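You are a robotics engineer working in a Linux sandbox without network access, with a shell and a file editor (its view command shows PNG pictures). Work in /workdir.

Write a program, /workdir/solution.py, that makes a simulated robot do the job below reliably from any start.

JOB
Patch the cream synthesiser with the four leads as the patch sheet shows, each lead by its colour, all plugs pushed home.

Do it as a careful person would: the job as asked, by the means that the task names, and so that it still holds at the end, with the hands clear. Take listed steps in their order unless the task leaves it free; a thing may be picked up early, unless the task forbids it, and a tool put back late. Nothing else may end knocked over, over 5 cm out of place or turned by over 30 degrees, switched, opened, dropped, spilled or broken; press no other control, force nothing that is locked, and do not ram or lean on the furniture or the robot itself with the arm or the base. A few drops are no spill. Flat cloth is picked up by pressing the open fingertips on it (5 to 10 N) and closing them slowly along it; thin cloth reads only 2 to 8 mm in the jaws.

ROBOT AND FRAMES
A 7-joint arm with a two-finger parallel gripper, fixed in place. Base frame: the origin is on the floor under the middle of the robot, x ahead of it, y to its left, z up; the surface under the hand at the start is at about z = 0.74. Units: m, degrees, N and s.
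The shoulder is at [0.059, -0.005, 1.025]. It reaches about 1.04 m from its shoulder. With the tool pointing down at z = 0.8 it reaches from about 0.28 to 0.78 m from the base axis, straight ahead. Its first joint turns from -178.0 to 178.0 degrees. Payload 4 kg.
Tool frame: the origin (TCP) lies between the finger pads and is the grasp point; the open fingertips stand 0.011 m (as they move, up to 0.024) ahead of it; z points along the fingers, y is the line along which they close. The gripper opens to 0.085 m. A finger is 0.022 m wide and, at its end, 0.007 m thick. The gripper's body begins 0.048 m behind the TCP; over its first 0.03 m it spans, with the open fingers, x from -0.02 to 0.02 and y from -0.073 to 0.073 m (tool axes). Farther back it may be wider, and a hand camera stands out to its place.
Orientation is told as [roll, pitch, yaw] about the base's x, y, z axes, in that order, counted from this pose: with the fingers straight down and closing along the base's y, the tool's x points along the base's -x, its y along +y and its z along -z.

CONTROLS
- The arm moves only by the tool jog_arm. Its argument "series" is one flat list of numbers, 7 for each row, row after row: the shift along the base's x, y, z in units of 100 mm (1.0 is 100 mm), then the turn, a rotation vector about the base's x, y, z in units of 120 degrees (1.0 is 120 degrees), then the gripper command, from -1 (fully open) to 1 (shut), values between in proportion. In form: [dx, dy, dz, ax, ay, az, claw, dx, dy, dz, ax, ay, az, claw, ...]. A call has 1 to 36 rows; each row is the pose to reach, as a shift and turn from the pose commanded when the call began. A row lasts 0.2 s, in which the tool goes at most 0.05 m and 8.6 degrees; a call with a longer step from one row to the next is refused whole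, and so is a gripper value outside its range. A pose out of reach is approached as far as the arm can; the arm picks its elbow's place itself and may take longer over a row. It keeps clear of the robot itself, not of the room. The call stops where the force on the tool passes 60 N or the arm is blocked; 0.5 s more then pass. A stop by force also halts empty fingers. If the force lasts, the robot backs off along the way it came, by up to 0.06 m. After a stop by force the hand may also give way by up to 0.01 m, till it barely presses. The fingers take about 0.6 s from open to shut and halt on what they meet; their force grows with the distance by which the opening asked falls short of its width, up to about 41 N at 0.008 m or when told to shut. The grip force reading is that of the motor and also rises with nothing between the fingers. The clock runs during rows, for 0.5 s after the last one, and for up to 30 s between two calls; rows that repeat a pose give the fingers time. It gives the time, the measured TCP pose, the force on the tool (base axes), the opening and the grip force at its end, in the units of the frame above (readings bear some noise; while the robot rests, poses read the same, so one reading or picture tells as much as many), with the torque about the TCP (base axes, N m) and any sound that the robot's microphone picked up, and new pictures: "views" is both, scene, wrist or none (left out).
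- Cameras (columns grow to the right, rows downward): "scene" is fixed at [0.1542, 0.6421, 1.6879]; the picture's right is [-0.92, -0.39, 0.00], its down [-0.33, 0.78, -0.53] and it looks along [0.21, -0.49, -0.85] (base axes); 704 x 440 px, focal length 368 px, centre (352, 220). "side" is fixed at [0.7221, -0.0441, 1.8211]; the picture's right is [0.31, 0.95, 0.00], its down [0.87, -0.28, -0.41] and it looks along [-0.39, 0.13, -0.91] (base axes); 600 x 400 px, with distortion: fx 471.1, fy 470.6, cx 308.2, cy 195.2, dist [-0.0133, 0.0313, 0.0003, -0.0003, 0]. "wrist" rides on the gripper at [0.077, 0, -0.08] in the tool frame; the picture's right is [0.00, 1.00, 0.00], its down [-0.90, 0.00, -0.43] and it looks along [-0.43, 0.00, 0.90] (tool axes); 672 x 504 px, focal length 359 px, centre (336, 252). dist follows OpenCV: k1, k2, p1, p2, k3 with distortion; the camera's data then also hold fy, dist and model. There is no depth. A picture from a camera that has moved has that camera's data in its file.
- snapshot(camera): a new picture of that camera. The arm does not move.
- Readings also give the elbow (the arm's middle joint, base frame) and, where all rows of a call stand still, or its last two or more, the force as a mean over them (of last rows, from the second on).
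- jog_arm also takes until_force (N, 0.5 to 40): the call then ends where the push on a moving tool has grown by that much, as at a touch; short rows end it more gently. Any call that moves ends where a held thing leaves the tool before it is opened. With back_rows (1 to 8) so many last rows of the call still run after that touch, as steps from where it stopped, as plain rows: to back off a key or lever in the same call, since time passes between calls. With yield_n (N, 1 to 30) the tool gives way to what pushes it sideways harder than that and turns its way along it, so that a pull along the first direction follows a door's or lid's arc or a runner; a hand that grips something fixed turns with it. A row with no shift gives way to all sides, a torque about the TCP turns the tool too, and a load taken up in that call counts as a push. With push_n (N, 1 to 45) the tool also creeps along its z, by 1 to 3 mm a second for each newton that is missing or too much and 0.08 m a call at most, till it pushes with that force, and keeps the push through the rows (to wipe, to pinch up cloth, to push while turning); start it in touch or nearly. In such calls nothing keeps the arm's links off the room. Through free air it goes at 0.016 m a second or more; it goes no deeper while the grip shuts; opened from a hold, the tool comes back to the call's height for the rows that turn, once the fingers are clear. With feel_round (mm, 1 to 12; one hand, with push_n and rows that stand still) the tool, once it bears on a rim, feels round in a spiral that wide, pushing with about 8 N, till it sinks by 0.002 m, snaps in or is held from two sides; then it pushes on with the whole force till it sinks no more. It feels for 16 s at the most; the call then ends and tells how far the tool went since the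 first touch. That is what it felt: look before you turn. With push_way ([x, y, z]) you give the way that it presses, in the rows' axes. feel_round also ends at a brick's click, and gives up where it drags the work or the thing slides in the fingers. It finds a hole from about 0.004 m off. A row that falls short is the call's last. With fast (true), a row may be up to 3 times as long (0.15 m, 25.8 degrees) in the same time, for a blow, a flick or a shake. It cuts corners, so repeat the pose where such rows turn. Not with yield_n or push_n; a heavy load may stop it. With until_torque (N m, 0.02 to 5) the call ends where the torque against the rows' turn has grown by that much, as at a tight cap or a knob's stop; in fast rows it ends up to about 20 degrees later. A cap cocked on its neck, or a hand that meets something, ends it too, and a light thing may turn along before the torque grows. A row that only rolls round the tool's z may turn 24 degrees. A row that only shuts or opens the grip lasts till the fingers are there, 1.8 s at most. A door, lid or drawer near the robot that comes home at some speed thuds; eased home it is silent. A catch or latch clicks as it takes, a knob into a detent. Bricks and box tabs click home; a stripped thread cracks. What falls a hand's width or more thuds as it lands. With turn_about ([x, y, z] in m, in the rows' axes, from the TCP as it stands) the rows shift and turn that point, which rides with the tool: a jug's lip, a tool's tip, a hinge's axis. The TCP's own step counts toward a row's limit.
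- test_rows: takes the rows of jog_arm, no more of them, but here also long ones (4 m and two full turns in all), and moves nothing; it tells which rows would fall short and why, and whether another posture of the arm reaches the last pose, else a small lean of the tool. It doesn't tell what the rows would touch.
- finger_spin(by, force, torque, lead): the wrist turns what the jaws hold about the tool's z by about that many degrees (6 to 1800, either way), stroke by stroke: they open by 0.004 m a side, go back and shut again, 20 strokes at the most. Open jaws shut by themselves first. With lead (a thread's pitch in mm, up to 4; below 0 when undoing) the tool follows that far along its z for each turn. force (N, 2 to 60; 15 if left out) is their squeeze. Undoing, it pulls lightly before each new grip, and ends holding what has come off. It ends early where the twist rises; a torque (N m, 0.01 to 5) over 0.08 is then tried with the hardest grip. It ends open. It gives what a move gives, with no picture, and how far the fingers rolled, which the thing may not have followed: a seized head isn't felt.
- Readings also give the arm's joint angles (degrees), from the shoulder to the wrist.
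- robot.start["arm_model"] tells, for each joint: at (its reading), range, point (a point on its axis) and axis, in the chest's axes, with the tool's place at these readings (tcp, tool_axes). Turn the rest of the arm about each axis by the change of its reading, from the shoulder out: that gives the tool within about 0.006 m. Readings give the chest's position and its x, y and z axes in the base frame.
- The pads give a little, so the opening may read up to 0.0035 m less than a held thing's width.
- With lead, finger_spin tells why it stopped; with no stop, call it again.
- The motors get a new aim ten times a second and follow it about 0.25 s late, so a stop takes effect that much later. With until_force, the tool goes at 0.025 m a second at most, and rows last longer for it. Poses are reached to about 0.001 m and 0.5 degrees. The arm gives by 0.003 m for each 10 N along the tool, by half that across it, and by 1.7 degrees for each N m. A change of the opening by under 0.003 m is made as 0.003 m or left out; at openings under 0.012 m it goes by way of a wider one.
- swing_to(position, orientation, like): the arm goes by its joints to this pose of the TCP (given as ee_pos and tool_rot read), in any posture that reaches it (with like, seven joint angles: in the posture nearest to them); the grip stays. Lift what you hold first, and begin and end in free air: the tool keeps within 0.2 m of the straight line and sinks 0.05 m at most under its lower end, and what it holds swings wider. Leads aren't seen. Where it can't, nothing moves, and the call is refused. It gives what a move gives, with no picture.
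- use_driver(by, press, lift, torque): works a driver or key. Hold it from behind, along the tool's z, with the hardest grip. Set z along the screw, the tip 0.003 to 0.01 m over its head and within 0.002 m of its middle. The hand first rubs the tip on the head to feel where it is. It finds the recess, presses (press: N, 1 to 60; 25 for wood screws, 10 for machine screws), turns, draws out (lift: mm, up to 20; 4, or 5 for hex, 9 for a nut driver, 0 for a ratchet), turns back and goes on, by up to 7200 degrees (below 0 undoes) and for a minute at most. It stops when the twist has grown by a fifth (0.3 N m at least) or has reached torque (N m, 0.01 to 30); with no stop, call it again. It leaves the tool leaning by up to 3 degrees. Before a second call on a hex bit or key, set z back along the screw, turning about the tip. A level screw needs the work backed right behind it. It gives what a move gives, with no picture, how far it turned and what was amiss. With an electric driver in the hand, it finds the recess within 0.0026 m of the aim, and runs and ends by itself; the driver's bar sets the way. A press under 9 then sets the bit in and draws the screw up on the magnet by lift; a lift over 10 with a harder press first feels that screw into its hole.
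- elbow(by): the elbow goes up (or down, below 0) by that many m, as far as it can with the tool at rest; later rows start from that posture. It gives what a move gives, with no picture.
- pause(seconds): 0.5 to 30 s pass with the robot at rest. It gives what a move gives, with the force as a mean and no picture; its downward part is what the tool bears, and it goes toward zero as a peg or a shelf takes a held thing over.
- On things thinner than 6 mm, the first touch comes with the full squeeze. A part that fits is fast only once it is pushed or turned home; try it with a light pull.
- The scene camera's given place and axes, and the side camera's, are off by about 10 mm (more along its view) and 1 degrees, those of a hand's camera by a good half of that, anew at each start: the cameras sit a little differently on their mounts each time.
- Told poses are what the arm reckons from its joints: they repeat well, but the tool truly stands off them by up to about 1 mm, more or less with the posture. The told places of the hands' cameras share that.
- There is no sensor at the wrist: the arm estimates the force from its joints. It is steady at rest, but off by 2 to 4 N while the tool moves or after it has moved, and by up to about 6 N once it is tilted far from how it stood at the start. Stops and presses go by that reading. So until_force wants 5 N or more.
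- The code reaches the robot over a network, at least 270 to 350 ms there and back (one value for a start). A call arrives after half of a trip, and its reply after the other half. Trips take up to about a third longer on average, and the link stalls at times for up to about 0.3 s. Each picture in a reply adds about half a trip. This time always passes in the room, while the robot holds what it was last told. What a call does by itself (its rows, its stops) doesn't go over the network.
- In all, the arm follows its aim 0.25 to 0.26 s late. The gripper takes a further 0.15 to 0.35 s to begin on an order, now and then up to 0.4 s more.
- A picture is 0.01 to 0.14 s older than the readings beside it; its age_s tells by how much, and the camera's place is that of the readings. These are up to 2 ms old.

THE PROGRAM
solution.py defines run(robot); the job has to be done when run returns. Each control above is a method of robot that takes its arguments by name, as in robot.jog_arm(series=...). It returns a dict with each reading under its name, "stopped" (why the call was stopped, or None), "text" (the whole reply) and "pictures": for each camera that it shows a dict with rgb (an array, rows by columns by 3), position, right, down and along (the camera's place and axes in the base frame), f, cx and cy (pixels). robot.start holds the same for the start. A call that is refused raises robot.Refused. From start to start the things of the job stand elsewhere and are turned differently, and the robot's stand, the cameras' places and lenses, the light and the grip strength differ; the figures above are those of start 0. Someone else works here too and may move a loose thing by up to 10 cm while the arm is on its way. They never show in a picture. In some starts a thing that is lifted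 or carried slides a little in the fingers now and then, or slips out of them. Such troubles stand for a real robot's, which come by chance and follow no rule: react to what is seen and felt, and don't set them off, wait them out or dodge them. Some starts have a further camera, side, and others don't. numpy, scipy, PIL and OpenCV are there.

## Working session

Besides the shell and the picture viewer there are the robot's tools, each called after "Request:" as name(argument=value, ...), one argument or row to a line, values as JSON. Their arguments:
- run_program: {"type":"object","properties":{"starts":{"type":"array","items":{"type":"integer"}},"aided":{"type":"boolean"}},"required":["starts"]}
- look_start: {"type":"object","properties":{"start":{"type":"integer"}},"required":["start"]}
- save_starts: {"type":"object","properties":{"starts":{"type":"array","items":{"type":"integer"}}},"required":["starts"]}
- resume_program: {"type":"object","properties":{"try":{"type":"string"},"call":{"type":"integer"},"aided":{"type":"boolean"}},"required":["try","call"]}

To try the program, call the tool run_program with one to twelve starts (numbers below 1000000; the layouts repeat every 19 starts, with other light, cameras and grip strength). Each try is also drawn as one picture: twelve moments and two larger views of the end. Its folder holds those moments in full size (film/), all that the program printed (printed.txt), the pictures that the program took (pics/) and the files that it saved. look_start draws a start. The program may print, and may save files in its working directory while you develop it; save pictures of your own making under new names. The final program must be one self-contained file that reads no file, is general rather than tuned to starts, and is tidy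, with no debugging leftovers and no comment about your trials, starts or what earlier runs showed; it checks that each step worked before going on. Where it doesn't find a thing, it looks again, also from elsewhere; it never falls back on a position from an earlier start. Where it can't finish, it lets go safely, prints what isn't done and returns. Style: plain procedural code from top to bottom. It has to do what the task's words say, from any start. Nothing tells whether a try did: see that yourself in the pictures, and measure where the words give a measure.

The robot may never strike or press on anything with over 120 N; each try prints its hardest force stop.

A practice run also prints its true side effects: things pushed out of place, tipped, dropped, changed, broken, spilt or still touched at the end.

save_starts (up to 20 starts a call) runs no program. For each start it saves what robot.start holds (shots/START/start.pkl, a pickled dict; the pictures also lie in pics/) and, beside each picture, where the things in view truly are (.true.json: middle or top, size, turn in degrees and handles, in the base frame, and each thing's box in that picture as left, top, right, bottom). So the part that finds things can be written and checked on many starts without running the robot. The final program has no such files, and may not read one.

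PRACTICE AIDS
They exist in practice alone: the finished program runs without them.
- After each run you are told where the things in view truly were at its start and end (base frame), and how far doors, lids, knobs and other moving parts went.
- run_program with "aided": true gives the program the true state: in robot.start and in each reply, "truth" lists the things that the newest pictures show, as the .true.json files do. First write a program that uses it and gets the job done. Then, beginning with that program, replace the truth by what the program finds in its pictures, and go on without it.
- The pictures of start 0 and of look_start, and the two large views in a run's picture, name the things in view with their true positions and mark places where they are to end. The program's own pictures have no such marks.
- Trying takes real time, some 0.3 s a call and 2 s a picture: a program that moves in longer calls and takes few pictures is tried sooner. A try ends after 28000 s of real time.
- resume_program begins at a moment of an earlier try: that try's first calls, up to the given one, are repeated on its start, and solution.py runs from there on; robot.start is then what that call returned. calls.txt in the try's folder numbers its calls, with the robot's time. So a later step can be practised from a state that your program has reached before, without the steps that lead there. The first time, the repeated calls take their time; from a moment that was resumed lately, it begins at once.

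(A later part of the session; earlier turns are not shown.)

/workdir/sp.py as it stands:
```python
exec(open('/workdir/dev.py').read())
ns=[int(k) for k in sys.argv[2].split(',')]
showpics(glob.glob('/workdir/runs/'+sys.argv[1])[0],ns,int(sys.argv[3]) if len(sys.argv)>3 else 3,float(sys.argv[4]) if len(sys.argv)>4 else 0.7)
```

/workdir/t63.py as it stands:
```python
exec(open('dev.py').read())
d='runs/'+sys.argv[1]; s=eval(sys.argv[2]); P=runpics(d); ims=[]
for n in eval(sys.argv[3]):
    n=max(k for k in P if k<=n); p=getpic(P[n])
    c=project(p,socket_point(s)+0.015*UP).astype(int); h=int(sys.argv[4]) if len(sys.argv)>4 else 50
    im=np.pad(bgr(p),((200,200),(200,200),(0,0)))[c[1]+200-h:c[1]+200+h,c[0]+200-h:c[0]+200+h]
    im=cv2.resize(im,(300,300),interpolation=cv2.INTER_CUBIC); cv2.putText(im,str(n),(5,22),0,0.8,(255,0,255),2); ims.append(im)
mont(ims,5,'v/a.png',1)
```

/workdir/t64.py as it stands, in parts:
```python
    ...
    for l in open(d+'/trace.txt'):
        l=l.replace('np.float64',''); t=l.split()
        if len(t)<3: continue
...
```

```bash
cd /workdir; for d in runs/041_*; do echo -n "$d: "; awk '$3~/^[A-Z]+[0-9]?$/ && $3!="TEXT" && $3!="REFUSED" && $3!="REGRIP" && $1<900{printf "%s@%s ",$3,$1}' $d/trace.txt; echo; done; grep -E " (survey|plan|NOPLAN|GIVEUP|TAUT|TRAPPED|MISS|NOPICK|inspect|SNAG|BLOCKED|NOPATH|MOVED) " runs/041_start119/trace.txt | sed 's/np.float64//g;s/array//g' | cut -c1-130 | head -90
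```

```text
runs/041_start100: 
runs/041_start103: NOPLAN@83 
runs/041_start110: NOPLAN@75 GIVEUP@421 
runs/041_start111: NOSLID@480 LAG@518 TRAPPED@598 
runs/041_start112: NOPLAN@156 TRAPPED@369 TRAPPED@407 BLOCKED@556 NOPICK@558 TAUT@704 
runs/041_start113: NOLEAN@52 TRAPPED@399 TRAPPED@433 
runs/041_start119: TAUT@273 GIVEUP@283 TRAPPED@491 TRAPPED@528 SNAG@540 SNAG@547 SNAG@548 SNAG@555 SNAG@556 SNAG@565 SNAG@571 SNAG@572 SNAG@579 SNAG@586 SNAG@595 SNAG@601 SNAG@602 SNAG@608 SNAG@615 SNAG@624 SNAG@631 SNAG@638 SNAG@645 SNAG@652 GIVEUP@660 SNAG@663 TAUT@670 MOVED@683 SNAG@864 
runs/041_start122: NOPLAN@90 NOPLAN@375 TAUT@402 
runs/041_start129: NOPLAN@77 NOPLAN@265 SNAG@428 MOVED@506 TRAPPED@560 
runs/041_start130: 
runs/041_start131: GIVEUP@248 MISS@526 MISS@531 MISS@536 MISS@541 MISS@546 MISS@551 MISS@556 MISS@563 MISS@568 MISS@573 MISS@578 TRAPPED@593 GIVEUP@598 
runs/041_start141: NOPLAN@78 
35 83 survey yellow [(([ 0.3022, -0.0354,  0.7478]), ([-0.98,  0.18, -0.04]), (0.77)), (([0.3091, 0.0046, 0.7478]), ([-0.98,  0.19
35 83 plan 1.9515 (55, False, 0, 0.046) 0.024 False (3, 2) [  13.   59.   38.   94.  -19.   91. -155.]
73 176 survey yellow [(([0.3014, 0.03  , 0.7478]), ([-0.92, -0.39, -0.04]), (0.74))]
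73 176 plan 6.9172 (15, True, 0, 0.017) 0.024 True None [ -1.  23. -13. 133.  12.  38.   1.]
110 267 survey yellow [(([ 0.3352, -0.0504,  0.7479]), ([-0.68, -0.74, -0.04]), (0.73))]
110 267 plan 2.1296 (30, False, 0, 0.046) 0.024 True (2, 0) [  21.   34.   16.  118.   12.   51. -147.]
170 397 survey red [(([0.3264, 0.5331, 0.7474]), ([-0.94, -0.35, -0.01]), (0.79)), (([0.3126, 0.5709, 0.7475]), ([-0.94, -0.35, -0
170 397 plan 2.9165 (15, False, 0, 0.046) 0.024 True (0, 0) [ 59.  64.  -6.  41.  -4.  86. 139.]
225 524 survey red [(([0.3459, 0.4783, 0.7479]), ([-0.87,  0.5 , -0.04]), (0.73))]
225 524 plan 2.5072 (-15, False, 0, 0.046) 0.024 True (1, 0) [71. 47.  3. 79. 18. 58. 72.]
273 618 TAUT [ 3.5  7.3 -5.8]
283 636 GIVEUP 0.0137
315 697 survey red [(([0.41  , 0.5582, 0.7478]), ([-0.95, -0.32, -0.04]), (0.77))]
315 697 plan 3.4067 (0, False, 0, 0.046) 0.024 True (1, 0) [ 58.  58.  -2.  53.   3.  67. 139.]
372 827 survey blue [(([ 0.4243, -0.07  ,  0.7482]), ([-0.98,  0.16, -0.06]), (0.67)), (([ 0.4304, -0.0293,  0.7479]), ([-0.98,  0
372 827 plan 2.2296 (46, False, 0, 0.046) 0.024 False (3, 0) [   7.   61.   37.   73.  -21.   97. -158.]
414 925 survey blue [(([ 0.4188, -0.0009,  0.7477]), ([-0.69, -0.72, -0.03]), (0.64))]
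414 925 plan 2.6776 (15, False, 0, 0.046) 0.024 True (1, 1) [  11.   32.    5.  111.    8.   48. -146.]
540 1137 SNAG [-0.0009 -0.0005  0.0034]
547 1145 SNAG [-0.0022 -0.0002  0.0046]
548 1145 SNAG [-0.0022 -0.0002  0.0046]
555 1154 SNAG [-0.0022 -0.0004  0.0051]
556 1154 SNAG [-0.0022 -0.0004  0.0051]
565 1165 SNAG [-0.0005 -0.0004  0.0013]
571 1174 SNAG [-0.0008  0.0018  0.0051]
572 1174 SNAG [-0.0008  0.0018  0.0051]
579 1183 SNAG [-0.0012  0.0012  0.0047]
586 1191 SNAG [-0.0013  0.0005  0.0053]
595 1202 SNAG [-0.0004 -0.0001  0.0005]
601 1209 SNAG [-0.0012  0.0013  0.0025]
602 1209 SNAG [-0.0012  0.0013  0.0025]
608 1217 SNAG [-0.0015  0.0004  0.0031]
615 1226 SNAG [-0.0009  0.0001  0.0029]
624 1237 SNAG [-0.0011 -0.002   0.0171]
631 1246 SNAG [-0.0016 -0.0019  0.0182]
638 1254 SNAG [-0.0024 -0.0018  0.0194]
645 1263 SNAG [-0.0032 -0.002   0.0243]
652 1272 SNAG [-0.0014 -0.0023  0.0244]
660 1281 GIVEUP 0.0036
663 1285 SNAG [-0.0005  0.0005 -0.0008]
670 1296 TAUT [  2.2   7.9 -14.1]
683 1328 MOVED 0.55621386 True [-0.004   0.0026  0.      0.021 ]
746 1447 survey blue []
750 1454 plan 1.4523 (np.int64(6), True) 0.024 True None [ 34.  21.   0. 102.  -0.  57. -20.]
842 1642 survey blue []
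846 1649 plan 1.4288 (np.int64(5), False) 0.024 True None [ 37.  23.  -1. 103.   1.  54.  32.]
864 1688 SNAG [ 0.     -0.001   0.0137]
948 1856 survey blue []
955 1868 plan 1.3966 (np.int64(7), True) 0.024 True None [ 38.  25.  -2.  99.   1.  56. 138.]
1057 2071 survey blue []
1061 2078 plan 1.3774 (np.int64(7), True) 0.024 True None [  28.   21.    5.  101.   -2.   58. -131.]
1088 2148 survey green [(([ 0.3704, -0.1959,  0.7475]), ([-0.92, -0.4 , -0.02]), (0.77)), (([ 0.3534, -0.1602,  0.7476]), ([-0.92,
1088 2148 plan 1.2694 (60, False, 0, 0.046) 0.024 False (2, 1) [   1.   63.   19.   77.   16.   91. -149.]
1129 2242 survey green [(([ 0.3574, -0.0376,  0.7516]), ([-0.48, -0.86, -0.18]), (0.78))]
1129 2242 plan 1.7339 (50, False, 0, 0.046) 0.024 False (1, 2) [  33.   41.   19.  110.   17.   60. -147.]
1184 2368 inspect 5 [((3, 2), (-0.001), (0.5509)), ((2, 0), (0.0005), (0.5611)), ((0, 0), (0.0), (0.6234)), ((1, 0), (0.0), (0.65)
1255 2506 survey blue []
1259 2514 plan 1.5951 (np.int64(17), False) 0.024 True None [ 20.  24.  -2. 103.   1.  53.  45.]
1355 2709 survey blue []
1359 2716 plan 1.5574 (np.int64(2), False) 0.024 True None [  41.   22.    4.   96.   -2.   63. -109.]
1460 2931 survey blue []
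1466 2941 plan 1.5424 (np.int64(6), True) 0.024 True None [35. 21. -4. 96.  1. 63. 72.]
1557 3138 survey blue [(([0.3965, 0.2817, 0.8335]), ([-0.  ,  0.02,  1.  ]), (0.66))]
1557 3138 plan 7.155 (np.int64(9), True) 0.024 True None [  49.   23.   13.   98.   -6.   60. -151.]
1564 3161 BLOCKED [ 0.0001 -0.0022  0.0016] [-0.3 -4.   6.3]
1566 3164 NOPICK False 0.0236
1578 3193 survey blue [(([0.4271, 0.2273, 0.8173]), ([-0.09,  0.24,  0.97]), (0.66))]
1578 3193 plan 5.9283 (-30, False, 0, 0.046) 0.024 True (1, 1) [ -3.  38.  -5. 104. -44.  65. 139.]
1583 3213 NOPICK True 0.0229
1658 3374 survey blue []
1662 3381 plan 0.8962 (np.int64(10), False) 0.024 True None [ 21.  24.   4. 102.  -2.  54. -65.]
1693 3473 inspect 4 [((3, 2), (-0.001), (0.6166)), ((2, 0), (-0.0015), (0.5653)), ((0, 0), (0.0), (0.6225)), ((1, 0), (0.0), (0.65
1789 3668 survey blue []
1793 3676 plan 1.5904 (np.int64(5), False) 0.024 True None [ 39.  20.   4.  94.  -1.  66. -92.]
1841 3798 survey blue [(([0.4425, 0.0565, 0.7849]), ([0.01, 0.74, 0.68]), (0.65))]
1841 3798 plan 4.6493 (40, False, 0, 0.046) 0.024 False (1, 1) [-56.  73. -31.  98. -35.  73. 149.]
1847 3818 NOPICK True 0.0229
1877 3888 survey blue [(([0.4424, 0.0556, 0.7835]), ([0.01, 0.73, 0.69]), (0.64))]
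1877 3888 plan 6.6141 (40, False, 0, 0.046) 0.024 False (1, 1) [-56.  73. -31.  97. -35.  73. 149.]
1888 3916 NOPICK True 0.0229
1900 3950 survey blue [(([0.4256, 0.2277, 0.816 ]), ([-0.07,  0.26,  0.96]), (0.66))]
1900 3950 plan 6.2371 (-45, False, 10, 0.046) 0.024 True (1, 1) [  5.  33.  -8. 100. -27.  60. 119.]
1912 3986 SNAG [0.     0.0001 0.0027]
1913 3986 SNAG [0.     0.0001 0.0027]
1914 3986 SNAG [0.     0.0001 0.0027]
1920 3994 SNAG [0.0073 0.003  0.0017]
1926 4002 SNAG [-0.0023  0.0064 -0.0004]
1935 4018 SNAG [0.     0.0002 0.0037]
1995 4155 MOVED 0.35083735 True [-0.0016 -0.0014  0.     -0.0067]
2007 4181 survey blue []
```

```bash
cd /workdir; awk '$1>=414 && $1<=760' runs/041_start119/trace.txt | sed 's/np.float64//g;s/array//g' | grep -v "holes\|offset\| hold \|SNAG" | cut -c1-210; python3 sp.py 041_start119 466,491,505,528,540,624,660,683,690 3 0.7
```

```text
414 925 survey blue [(([ 0.4188, -0.0009,  0.7477]), ([-0.69, -0.72, -0.03]), (0.64))]
414 925 plan 2.6776 (15, False, 0, 0.046) 0.024 True (1, 1) [  11.   32.    5.  111.    8.   48. -146.]
419 942 again 0.8435 1.0 0.633
422 950 gripped 0.014 [-0.6  0.2  3. ]
430 965 carried True 0.014
437 976 slid [-0.002   0.0004 -0.0022] [ True  True  True] 0
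439 980 leant 0.0137 [0.7 0.  1.7] -0.001
448 996 corner -0.0098 [0.185 0.105] 18 0.5 False [ 0.5 -1.4  1.5]
459 1010 aim [-0.0004 -0.0057  0.055 ] 8.7313
465 1023 aim [-0.0014 -0.0003  0.0557] 0.4685
467 1027 aim [ 0.0008 -0.0009  0.016 ] 0.2069
469 1032 entered [ 0.0012 -0.0006 -0.01  ] [ 2.5 -2.8  5.9]
475 1041 pushed False [((9.8), 10), ((7.1), 10), ((4.0), 12), ((3.3), 16), ((3.1), 21), ((2.3), 25)] [ 0.0032 -0.0021 -0.0287] [-1.3 -6.3 30.9]
480 1048 shifted 0.067 0.0072 [ 1.9  0.6 -1.4]
489 1062 pushed False [((6.9), 4), ((6.8), 10), ((6.7), 15), ((6.2), 21), ((6.0), 25), ((5.3), 30), ((5.0), 35), ((4.1), 42), ((4.0), 47)] [ 0.0001  0.0018 -0.027 ] [-6.9 -4.1 46. ]
491 1064 TRAPPED
495 1070 shifted 0.046 0.0137 [2.4 0.9 4. ]
497 1073 sweep [-0.9998 -0.0213  0.    ] 27
501 1080 swept [ 2.2  1.4 -1.5]
504 1082 aim [0.0002 0.     0.0154] 1.3676
506 1088 entered [ 0.0007 -0.0003 -0.0116] [ 2.2 -1.   4.3]
512 1097 pushed False [((8.8), 9), ((5.9), 9), ((4.8), 12), ((4.2), 18), ((3.6), 21), ((2.9), 25)] [ 0.0015 -0.0003 -0.0281] [-3.3 -3.2 29.7]
517 1104 shifted 0.067 0.0076 [1.3 1.7 1.2]
526 1118 pushed False [((6.9), 5), ((7.0), 10), ((6.8), 17), ((6.4), 21), ((6.0), 27), ((5.3), 32), ((5.0), 38), ((4.9), 42), ((4.8), 48)] [ 0.0018  0.0006 -0.0262] [-4.8 -2.3 49.2]
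528 1120 TRAPPED
532 1126 shifted 0.046 0.0131 [2.3 2.5 0.6]
533 1128 TEXT stopped in row 3: the held thing left the tool; the commanded pose is now the measured one 
537 1133 anew [-0.0016 -0.0035 -0.0247] [-4.  -0.9  2.3]
622 1236 TEXT stopped in row 2: the force on the tool changed by as much as was asked; the commanded pose now lies on the row's line, as far along as the tool got : pop
660 1281 GIVEUP 0.0036
670 1296 TAUT [  2.2   7.9 -14.1]
683 1328 MOVED 0.55621386 True [-0.004   0.0026  0.      0.021 ]
683 1328 wires 3 {'yellow': 0.121, 'red': 0.137, 'blue': 0.07}
746 1447 survey blue []
750 1454 fishing 50 [0.3909 0.2172 0.8837] [0.5329 0.1796 0.8269]
750 1454 plan 1.4523 (np.int64(6), True) 0.024 True None [ 34.  21.   0. 102.  -0.  57. -20.]
756 1468 gripped 0.0029 [-0.5  0.   2.3]
759 1476 carried False 0.0029
```

View /workdir/v/a.png

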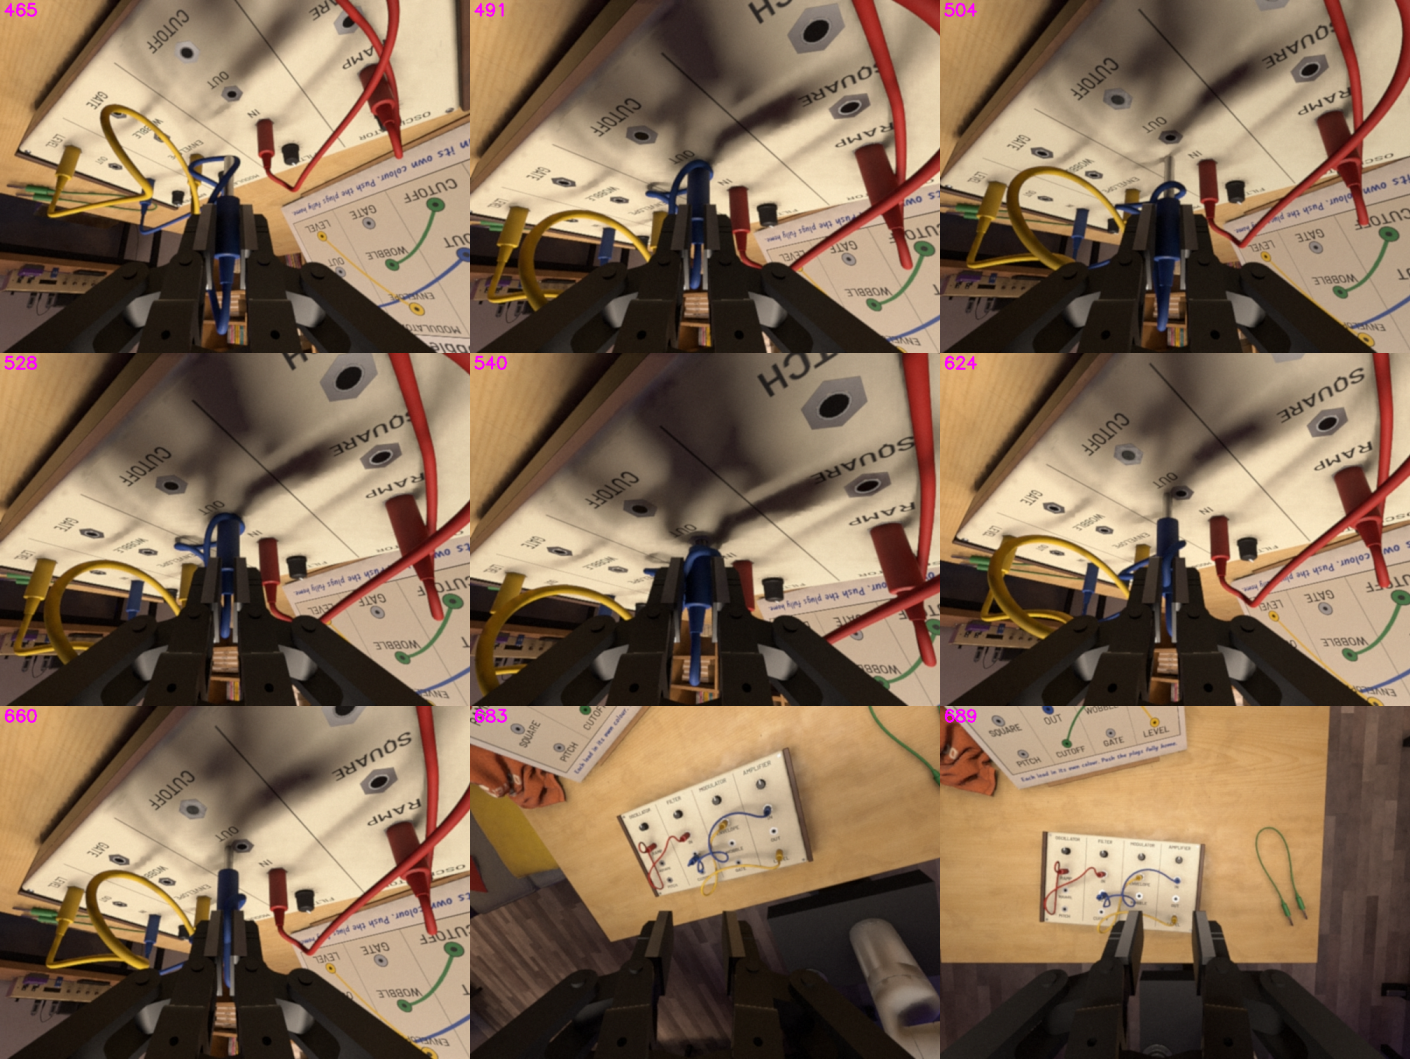

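```bash
cd /workdir; python3 t63.py 041_start119 "(1,1)" "[675,680,700,720,746,1178,1180,1182,1184,1557,1690,3255,3260,3262,3265]" 70; awk '$1>=528 && $1<=545' runs/041_start119/trace.txt | sed 's/np.float64//g;s/array//g' | cut -c1-200; sed -n '529,540p' runs/041_start119/calls.txt
```

```text
528 1120 TRAPPED
532 1126 shifted 0.046 0.0131 [2.3 2.5 0.6]
533 1128 TEXT stopped in row 3: the held thing left the tool; the commanded pose is now the measured one 
534 1128 hold 0.5434 [ 0.021  -0.0013  0.059 ] 54.1376
537 1133 anew [-0.0016 -0.0035 -0.0247] [-4.  -0.9  2.3]
540 1137 SNAG [-0.0009 -0.0005  0.0034]
529 1122.9 s jog_arm
530 1124.2 s jog_arm
531 1126.0 s jog_arm
532 1126.4 s snapshot
533 1128.1 s jog_arm
534 1128.4 s snapshot
535 1131.4 s jog_arm
536 1132.8 s jog_arm
537 1133.1 s snapshot
538 1134.8 s jog_arm
539 1136.6 s jog_arm
540 1137.0 s snapshotTraceback (most recent call last):
  File "/workdir/t63.py", line 7, in <module>
    im=cv2.resize(im,(300,300),interpolation=cv2.INTER_CUBIC); cv2.putText(im,str(n),(5,22),0,0.8,(255,0,255),2); ims.append(im)
cv2.error: OpenCV(4.12.0) /io/opencv/modules/imgproc/src/resize.cpp:4208: error: (-215:Assertion failed) !ssize.empty() in function 'resize'
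```

View /workdir/v/a.png

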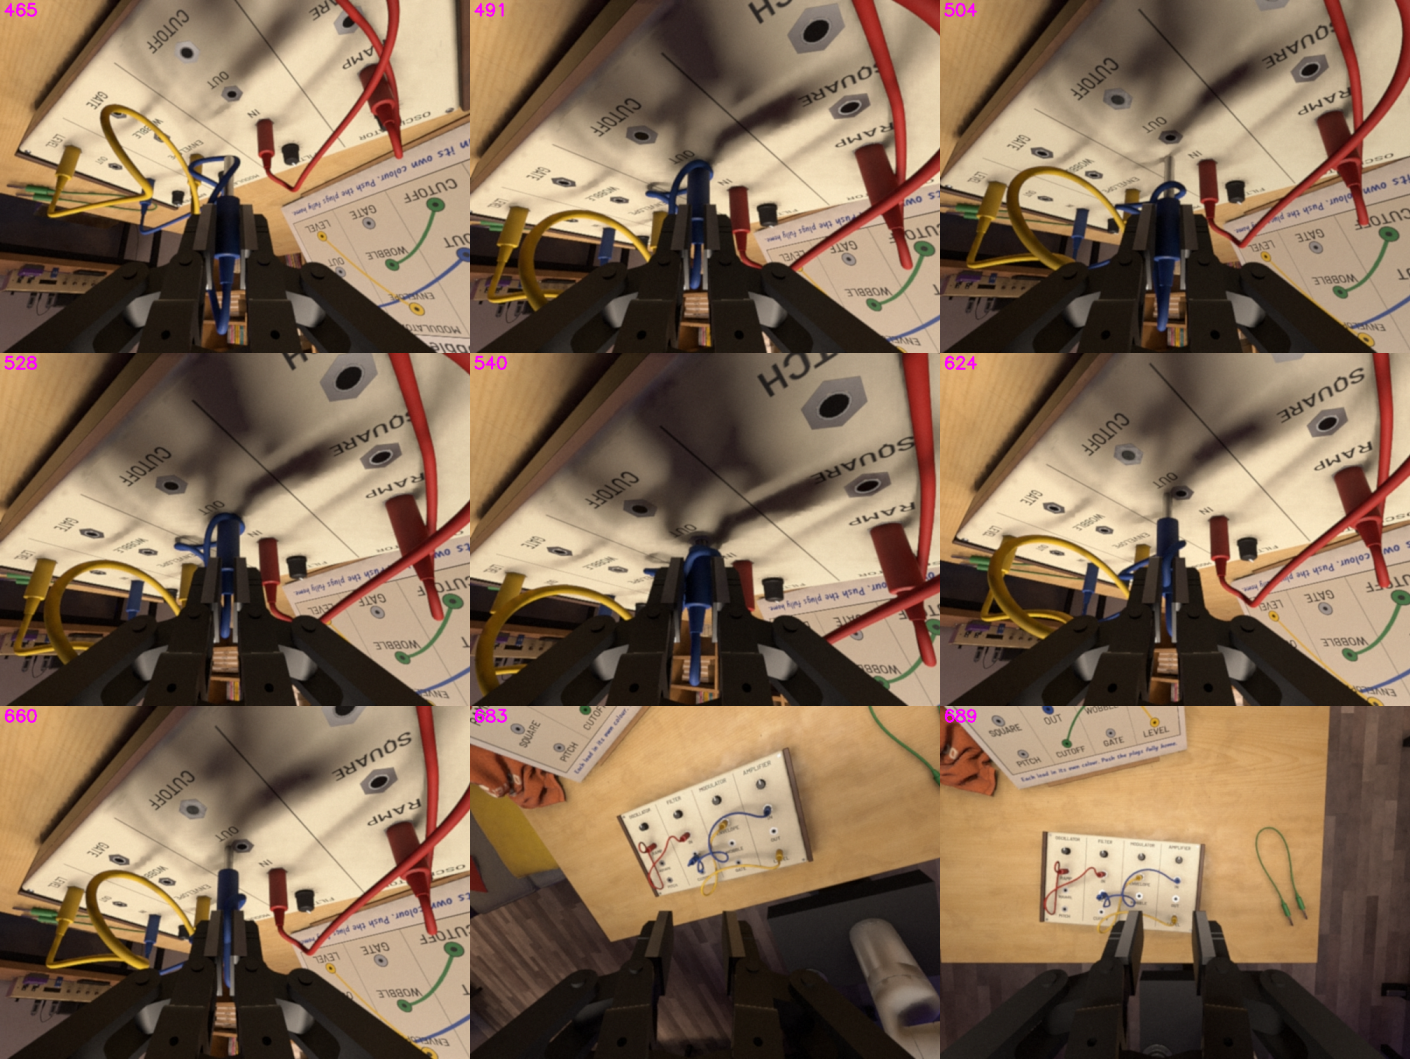

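```bash
cd /workdir; sed -i 's/^    c=project(p,socket_point(s)+0.015\*UP).astype(int);/    if not in_picture(p,project(p,socket_point(s)+0.015*UP)): continue\n    c=project(p,socket_point(s)+0.015*UP).astype(int);/' t63.py; python3 t63.py 041_start119 "(1,1)" "[534,537,622,675,680,700,720,746,1178,1180,1182,1184,1557,1690,3255,3260,3262,3265]" 70
```

```text
(no output)
```

View /workdir/v/a.png

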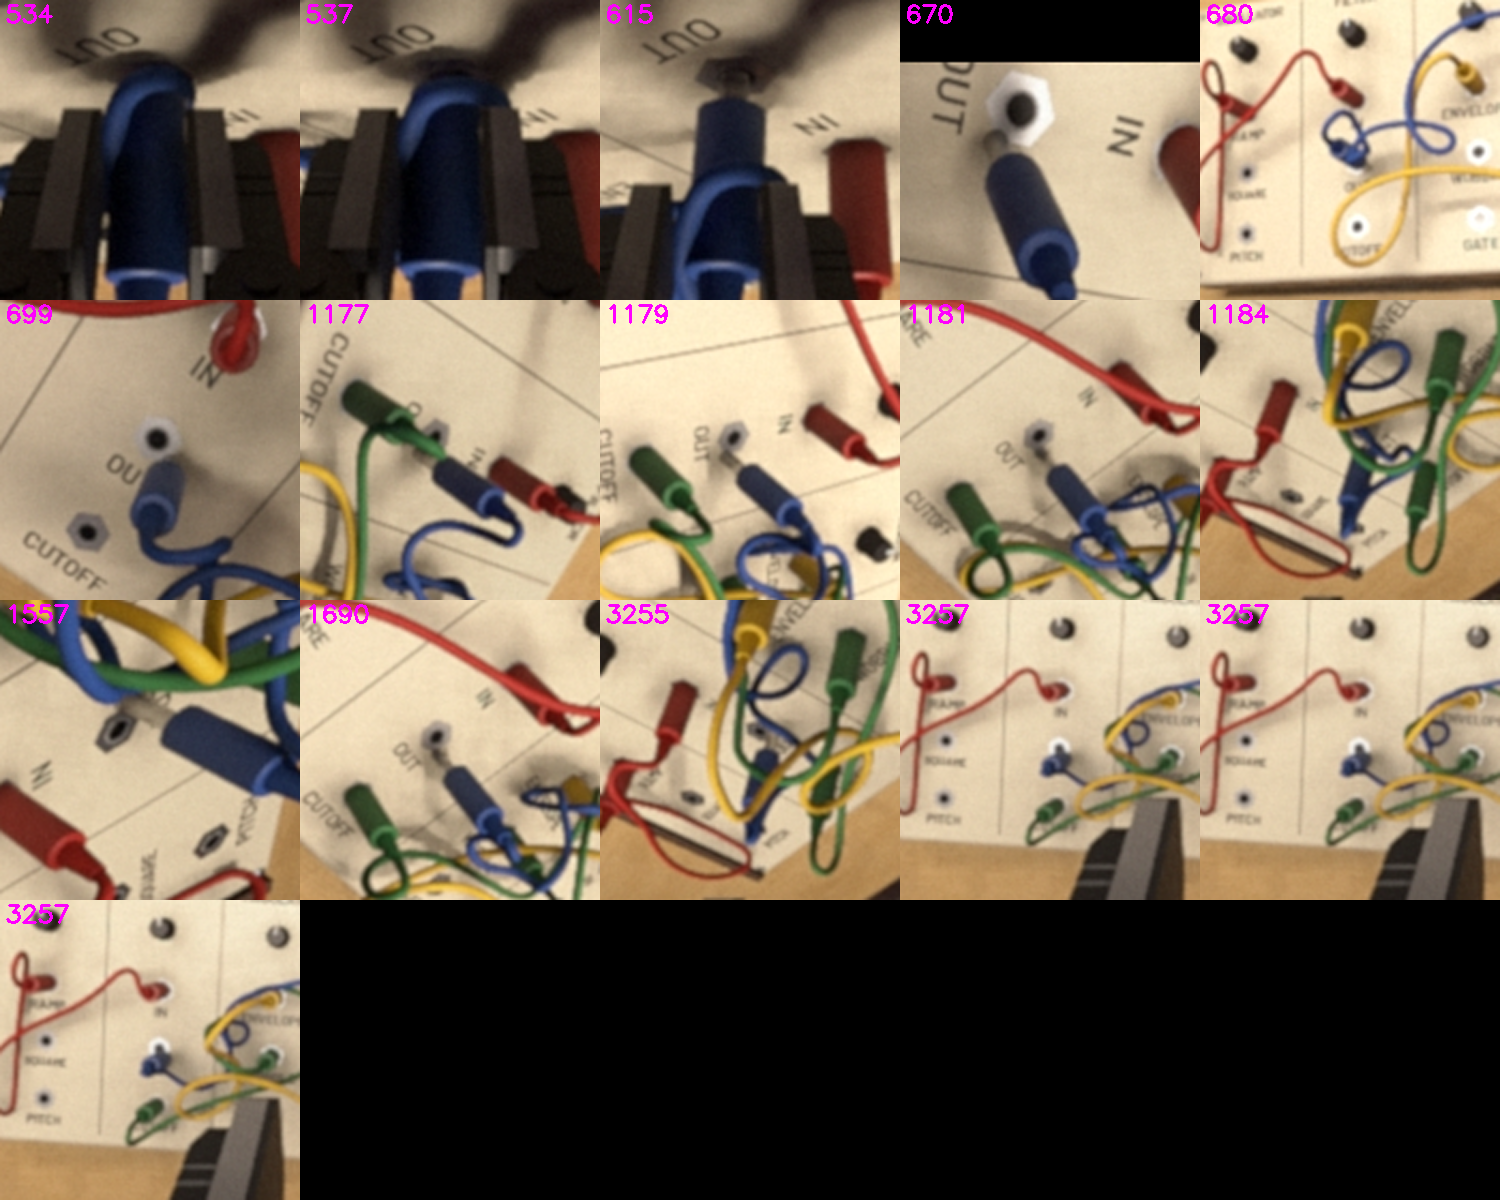

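```bash
cd /workdir; f(){ awk -v a=$2 -v b=$3 '$1>=a && $1<=b' runs/$1/trace.txt | sed 's/np.float64//g;s/array//g' | grep -v "holes\|offset\|REFUSED" | cut -c1-170; echo; }; f 041_start131 205 250; f 041_start131 490 600 | grep -v MISS; f 041_start110 385 425; sed -n 1,60p src/j_plan.py
```

```text
210 474 survey yellow [(([ 0.3239, -0.0667,  0.7477]), ([-0.99,  0.14, -0.03]), (0.83))]
210 474 plan 7.1389 (np.int64(19), True) 0.024 True None [-18.  31.  -7. 104.   5.  46. -28.]
214 490 again 0.0 0.0 0.6354
218 500 gripped 0.0032 [0.6 0.2 1.1]
221 512 carried False 0.0032
234 548 wires 3 {'blue': 0.103, 'yellow': 0.075}
239 559 survey yellow [(([ 0.4056, -0.103 ,  0.7496]), ([ 0.44,  0.88, -0.19]), (0.74))]
239 559 plan 1.7483 (50, False, 10, 0.046) 0.024 False (2, 0) [-51.  40.  -5. 112. -38.  56. 133.]
243 580 again 0.8235 1.0 0.739
246 593 gripped 0.0041 [0.4 1.7 3. ]
248 596 GIVEUP 0.0041

490 1158 wires 3 {'blue': 0.07, 'yellow': 0.079, 'red': 0.079, 'green': 0.066}
495 1172 survey green [(([ 0.3366, -0.1512,  0.75  ]), ([-0.56, -0.81, -0.15]), (0.87))]
495 1172 plan 1.7607 (46, False, -10, 0.046) 0.024 False (1, 2) [   4.   40.    8.  111.   25.   60. -135.]
499 1185 again 0.9208 1.0 0.8679
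502 1193 gripped 0.0139 [2.5 0.4 2.3]
504 1196 hold 0.8674 [0.0306 0.0008 0.0589] 45.9031
516 1221 hold 0.535 [ 0.029  -0.0014  0.0609] 49.5942
516 1221 aim [ 0.0018 -0.0029  0.0553] 0.6425
518 1225 hold 0.5887 [ 0.0235 -0.0004  0.0639] 56.7144
518 1225 aim [-0.0011  0.0022  0.0151] 0.3839
520 1227 hold 0.5745 [0.0317 0.     0.0591] 46.8723
520 1227 aim [-0.0013  0.0008  0.0158] 0.477
522 1230 hold 0.566 [0.0316 0.0002 0.059 ] 47.8454
522 1230 aim [ 0.0001 -0.      0.0166] 0.8632
524 1235 entered [-0.0003 -0.0001 -0.0036] [ 2.  -2.1  4.2]
525 1236 entered [-0.0001 -0.0002 -0.0036] [ 3.  -2.2  2.7]
529 1242 entered [ 0.0001  0.0013 -0.0037] [ 0.9 -1.6  3.6]
530 1244 entered [ 0.0004  0.0022 -0.0041] [ 1.1 -2.4  3.6]
534 1249 entered [-0.0002 -0.0012 -0.0041] [1.9 0.1 2.7]
535 1250 entered [-0.0002 -0.0016 -0.0042] [ 1.7 -0.8  2.4]
539 1256 entered [-0.0027 -0.0008 -0.0041] [ 1.5 -1.5  4.5]
540 1257 entered [-0.0024 -0.0004 -0.0044] [ 2.4 -1.7  4.6]
544 1263 entered [ 0.0014  0.0006 -0.0046] [ 0.7 -1.   4.4]
545 1264 entered [ 0.0015  0.0006 -0.0046] [ 2.5 -1.1  3.5]
549 1270 entered [-0.      0.0024 -0.0043] [ 3.  -2.1  3.6]
550 1272 entered [-0.0001  0.0025 -0.0044] [ 1.2 -3.   3.8]
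554 1277 entered [-0.0008 -0.0033 -0.0045] [ 1.1 -1.4  2.9]
555 1279 entered [-0.0009 -0.003  -0.0045] [ 2.7 -1.   3.9]
559 1282 hold 0.5937 [0.031  0.0008 0.0596] 48.1371
559 1282 aim [ 0.0009 -0.0004  0.0155] 1.5924
561 1287 entered [-0.0001 -0.0004 -0.0045] [ 0.9 -1.1  3.7]
562 1289 entered [ 0.0008  0.0006 -0.005 ] [ 2.  -1.3  4.6]
566 1294 entered [-0.0003  0.0008 -0.0052] [ 1.9 -1.4  4. ]
567 1296 entered [-0.0003  0.001  -0.0054] [ 1.5 -1.2  3.1]
571 1302 entered [-0.0004 -0.0022 -0.0053] [ 2.1 -1.6  3.5]
572 1303 entered [-0.0001 -0.0018 -0.0056] [ 1.1 -0.2  2.4]
576 1309 entered [-0.0016 -0.0005 -0.0061] [ 0.9 -0.3  2.6]
577 1311 entered [-0.0015  0.     -0.0066] [ 2.  -0.4  2.8]
581 1316 entered [ 0.0019  0.0002 -0.0065] [ 1.2 -1.4  4.2]
582 1318 entered [ 0.0018  0.     -0.0072] [1.  0.  3.5]
587 1327 pushed False [((16.7), 22), ((8.2), 12), ((6.9), 15), ((3.6), 13), ((-5.3), 1)] [ 0.0021 -0.0009 -0.0363] [2.8 0.3 4.8]
592 1333 shifted 0.067 0.0 [1.7 0.2 2.2]
593 1333 TRAPPED
597 1339 shifted 0.046 0.0 [1.5 0.4 2.4]
598 1339 GIVEUP 0.0

395 922 inspect 5 [((3, 0), (-0.0005), (0.6772)), ((0, 0), (-0.001), (0.6954)), ((1, 0), (-0.0005), (0.7093)), ((3, 2), (-0.0005), (0.6824)), ((2, 0), (-0.0005), (0.696))
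395 922 ring (3, 0) -0.0002
395 922 ring (0, 0) 0.0
395 922 ring (1, 0) -0.0002
395 922 ring (3, 2) 0.0003
395 922 ring (2, 0) 0.0
395 922 ring (2, 1) 0.0
395 922 ring (1, 2) 0.0
399 930 survey blue [(([ 0.486 , -0.1447,  0.7648]), ([-0.68, -0.55, -0.48]), (0.71))]
399 930 plan 1.3101 (60, False, -10, 0.046) 0.024 False (1, 1) [  -3.   51.    6.   75.   14.   81. -131.]
403 947 again 0.8799 1.0 0.7316
406 955 gripped 0.0137 [-1.   1.7  0.5]
408 959 hold 0.8559 [0.0224 0.0002 0.0655] 59.9472
418 975 hold 0.7073 [0.0214 0.0012 0.0669] 59.772
418 975 aim [0.0001 0.001  0.0545] 0.2594
420 979 hold 0.6995 [ 0.0215 -0.0004  0.0668] 60.1706
421 979 GIVEUP 0.0137



# ---------------------------------------------------------------- planning grips

def grip(tilt_deg, flip=False, roll_deg=0, way=MIDDLE, depth=0.0055, opening=OPENING):
    """A grip in the plug's frame, so far from its tip: the fingers lean toward the tip and reach past the axis."""
    tilt, roll = np.radians([tilt_deg, roll_deg])
    R = turn([roll, 0, 0]) @ turn([0, -tilt, 0]) @ np.diag([-1.0, 1.0, -1.0] if flip else [1.0, -1.0, -1.0])
    p = turn([roll, 0, 0]) @ [-way, 0, 0.011 * abs(np.sin(tilt)) - depth] - 0.024 * R[:, 2]
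    cost = (OPENING - opening) * 100 + abs(roll_deg) / 300 + np.interp(depth, [0.0025, 0.0055, 0.009], [1.0, 0.1, 0.0])
    return SimpleNamespace(p=p, R=R, back=turn([roll, 0, 0]) @ UP, opening=opening, cost=cost,
                           kind=(tilt_deg, flip, roll_deg, way), on_cable=False)


def grips_of(tilts, flips, rolls, ways, cost):
    grips = [grip(tilt, flip, roll, way, depth, opening) for tilt in tilts for flip in flips for roll in rolls
             for way in ways for depth in (0.009, 0.0055, 0.0025) for opening in (OPENING, 0.02)]
    for g in grips:
        g.cost += cost(g.kind[0], g.kind[3])
    return grips


# A plug can be stood upright only if the fingers lean far. To lay it somewhere else any grip will do,
# but only from one on its barrel with the camera toward its tip can the hand lean over without letting go.
PLUGGING_GRIPS = grips_of((40, 46, 50, 55, 60, 66), [False],
                          (0, 10, -10, 25, -25, 45, -45, 70, -70, 100, -100, 140, -140, 180),
                          [MIDDLE], lambda tilt, way: abs(tilt - 57) / 20)
LEANING_GRIPS = grips_of(range(-45, 46, 15), [False], (0, 10, -10, 25, -25, 45, -45, 70, -70), (MIDDLE, 0.037),
                         lambda tilt, way: abs(tilt - 20) / 120 + (MIDDLE - way) * 50)
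MOVING_GRIPS = grips_of(range(-45, 61, 15), (False, True), (0, 10, -10, 30, -30, 60, -60), (MIDDLE, 0.036, 0.017),
                        lambda tilt, way: abs(tilt) / 90 + (MIDDLE - way) * 50)


def cable_grips(plug, length):
    """Grips from above on the cable behind a plug; level is the same grip once the plug lies on the table."""
    course, trusted = follow_cable(plug.pics + W.views, plug, length)
    frame, flat, grips = plug_frame(plug.axis), plug_frame(unit(plug.axis * [1, 1, 0] + 1e-6)), []
    for k in 2 + np.flatnonzero(trusted[2:-1]):
        along = plug_frame(unit((course[k - 1] - course[k + 1]) * [1, 1, 0] + 1e-6))
        p = np.r_[course[k, :2], max(course[k, 2] - 0.01, support(course[k]) + 0.002) + 0.024]
        for flip in (False, True):
            R = along @ grip(0, flip).R
            level = SimpleNamespace(p=flat.T @ (p - plug.tip) * [1, 1, 0] + 0.02 * UP, R=flat.T @ R)
            grips.append(SimpleNamespace(p=frame.T @ (p - plug.tip), R=frame.T @ R, back=frame.T @ UP, opening=OPENING,
                                         cost=0.05 * abs(k - 5), kind=(k, flip), on_cable=True, level=level))
    return grips


def grip_poses(grips, tip, axis):
    frame = plug_frame(axis)
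    return np.array([g.p for g in grips]) @ frame.T + tip, frame @ np.array([g.R for g in grips])


def cable_cost(p, R, opening, cables):
    """For rows of tool poses: a cost for cables under the fingertips or between them."""
    points = np.concatenate([finger_points(gap) for gap in (opening, 0.019)])
    placed = points[points[:, 2] > 0.01] @ R.transpose(0, 2, 1) + p[:, None]
    low = ramp(W.room.fixed[cell(placed)] - placed[..., 2], -0.011, -0.007)
    return 3.0 * (low * (cables[cell(placed)] > 0)).max(1)
```

```bash
cd /workdir; python3 sp.py 041_start131 248,516,520,526,546,558,578,593,598 3 0.7
```

```text
(no output)
```

View /workdir/v/a.png

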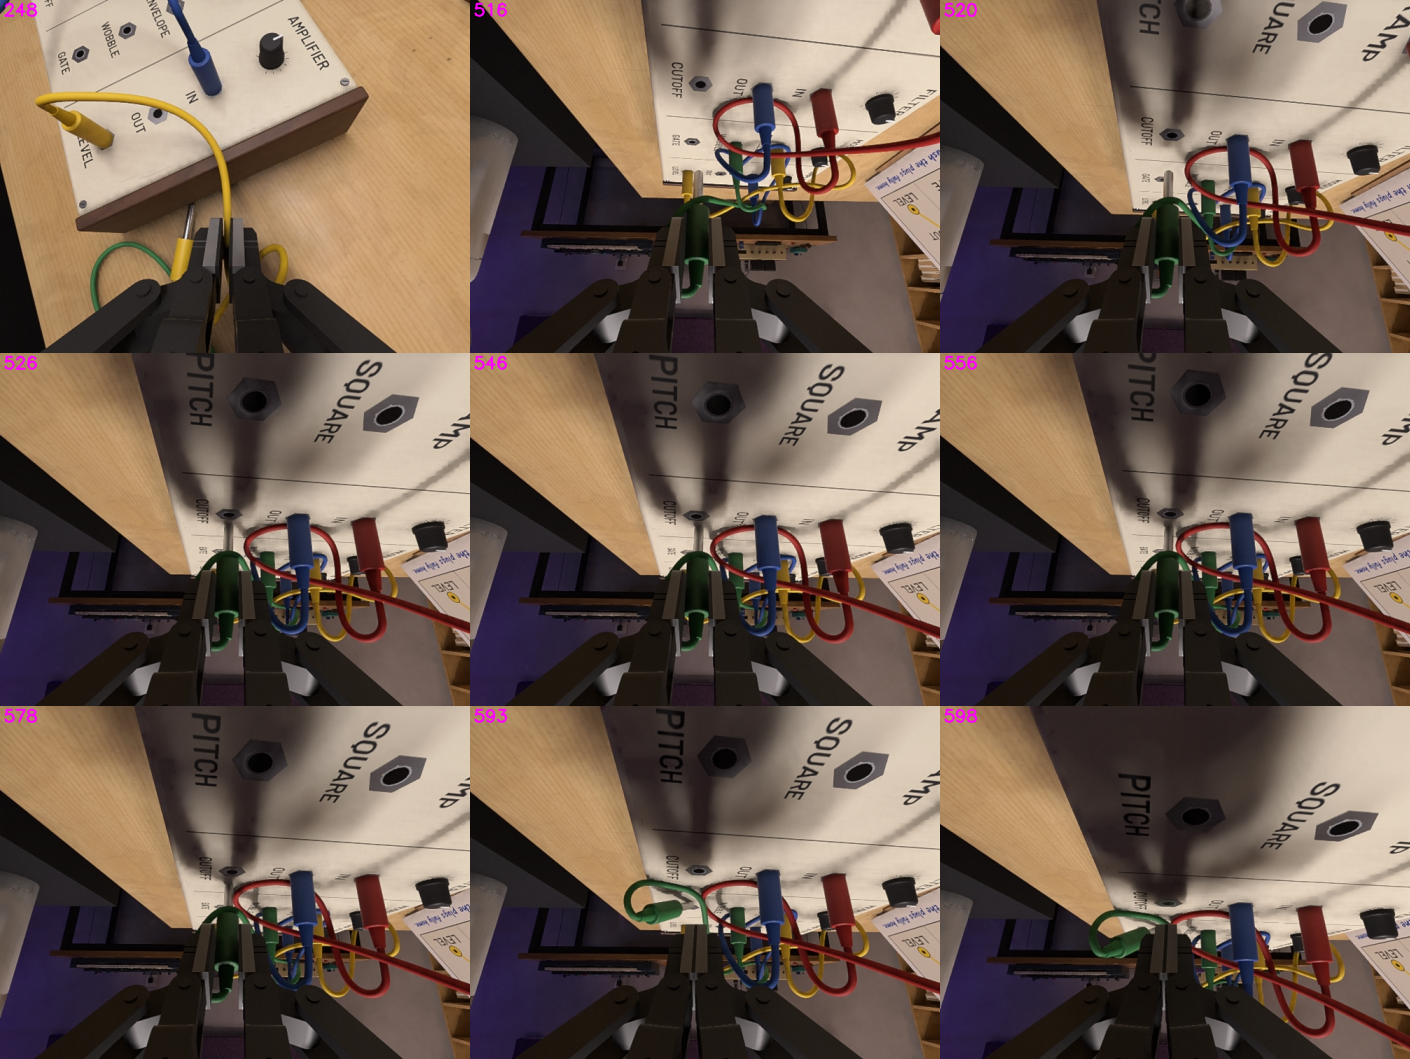

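```bash
cd /workdir; for d in runs/0[234]*; do [ -f $d/trace.txt ] && grep -q MISS $d/trace.txt && { echo -n "${d#runs/}: "; sed 's/\[/ /g;s/\]/ /g' $d/trace.txt | awk '$3=="hold"{q=$4} $3=="entered"{z=$6*1000; if(m&&z<-7){printf "IN%.0f | ",z; m=0}} $3=="MISS"{if(!m)printf "@%s q%.2f ",$1,q; printf "%.1f ",z; m=1} $3=="GIVEUP"&&m{printf "GIVEUP | "; m=0}'; echo; }; done; echo; for d in runs/0[34]*; do [ -f $d/trace.txt ] && awk -v d=${d#runs/} '$3=="GIVEUP"{print d,$1,$4,"after:",p2,"/",p1} {p2=p1; p1=$3" "$4" "$5}' $d/trace.txt; done; echo; cat runs/0[34]*/trace.txt | sed 's/\[/ /g;s/\]/ /g' | awk '$3=="hold"{q=$4} $3=="entered"&&q!=""{b=int(q*20)/20; n[b]++; if($6>-0.007)m[b]++; q=""} END{for(k in n)print k,n[k],m[k]+0}' | sort
```

```text
029_start54: @440 q0.65 0.3 -0.6 -1.1 -0.7 -0.4 IN-10 | 
029_start57: @58 q0.82 -0.6 -1.1 -0.8 -1.4 -1.7 -0.4 -0.5 IN-12 | @571 q0.53 -6.3 -6.4 -6.9 -6.6 IN-7 | 
033_start59: @363 q0.83 -0.3 -0.3 IN-11 | 
033_start68: @431 q0.87 1.8 IN-10 | 
037_start82: @237 q0.91 -1.4 IN-10 | 
037_start86: @383 q0.53 0.0 0.1 IN-10 | 
041_start131: @526 q0.57 -3.6 -4.1 -4.2 -4.4 -4.6 -4.4 -4.5 -5.0 -5.4 -5.6 -6.6 IN-7 | 

033_start67 453 0.0141 after: hold 0.5745 [ / MOVED 0.36189845 True
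033_start74 254 0.0137 after: offset [ 0.0001 / aim [ 0.0174
037_start84 452 0.0139 after: corner 0.0036 [0.185 / TAUT [ 3.2
037_start84 494 0.0139 after: gripped 0.0139 [1.8 / hold 0.5079 [
037_start84 543 0.0139 after: offset [-0.0002 -0.0007 / aim [-0.0021 0.0142
037_start84 609 0.0031 after: corner -0.0332 [0.185 / TAUT [ 7.3
037_start85 298 0.0 after: TEXT the held / held thing left
041_start110 421 0.0137 after: hold 0.6995 [ / holes 0 False
041_start119 283 0.0137 after: offset [-0.0005 0.0001 / aim [ 0.0332
041_start119 660 0.0036 after: SNAG [-0.0014 -0.0023 / hold 0.554 [
041_start131 248 0.0041 after: again 0.8235 1.0 / gripped 0.0041 [0.4
041_start131 598 0.0 after: TRAPPED   / shifted 0.046 0.0

0.45 1 0
0.5 3 1
0.55 4 2
0.6 6 0
0.65 24 0
0.7 33 1
0.75 80 0
0.8 76 1
0.85 87 1
0.9 87 1
0.95 7 0
```

```bash
cd /workdir; cat runs/0[234]*/trace.txt | grep " TEXT " | sed 's/^[0-9]* [0-9]* //' | sed 's/stopped in row [0-9]*/stopped/' | cut -c1-250 | sort | uniq -c | sort -rn | head -20; grep -B3 "pop" runs/0[234]*/trace.txt | sed 's/np.float64//g' | cut -c1-150 | head -60
```

```text
    488 TEXT None : snap
      2 TEXT stopped: the held thing left the tool; the commanded pose is now the measured one 
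      2 TEXT stopped: the force on the tool passed its limit at 60 N (the readings are from after the stop); the commanded pose is now the measured one 
      2 TEXT None : thud
      2 TEXT None : pop
      1 TEXT the held thing left the tool; the commanded pose is now the measured one : thud
      1 TEXT stopped: the held thing left the tool; the commanded pose is now the measured one : thud
      1 TEXT stopped: the force on the tool passed its limit at 60 N (the readings are from after the stop); the commanded pose is now the measured one : snap
      1 TEXT stopped: the force on the tool changed by as much as was asked; the commanded pose now lies on the row's line, as far along as the tool got : pop
runs/040_start96/trace.txt-423 888 stays 0.004 0.63569784
runs/040_start96/trace.txt-424 888 TRAPPED
runs/040_start96/trace.txt-428 894 shifted 0.046 0.0137 [0.5 1.3 1.6]
runs/040_start96/trace.txt:429 898 TEXT None : pop
--
runs/040_start96/trace.txt-469 955 stays 0.004 0.6441103
runs/040_start96/trace.txt-470 955 TRAPPED
runs/040_start96/trace.txt-474 960 shifted 0.046 0.014 [1.4 0.  3.5]
runs/040_start96/trace.txt:475 963 TEXT None : pop
--
runs/041_start119/trace.txt-602 1209 SNAG [-0.0012  0.0013  0.0025]
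runs/041_start119/trace.txt-608 1217 SNAG [-0.0015  0.0004  0.0031]
runs/041_start119/trace.txt-615 1226 SNAG [-0.0009  0.0001  0.0029]
runs/041_start119/trace.txt:622 1236 TEXT stopped in row 2: the force on the tool changed by as much as was asked; the commanded pose now lies on the 
```

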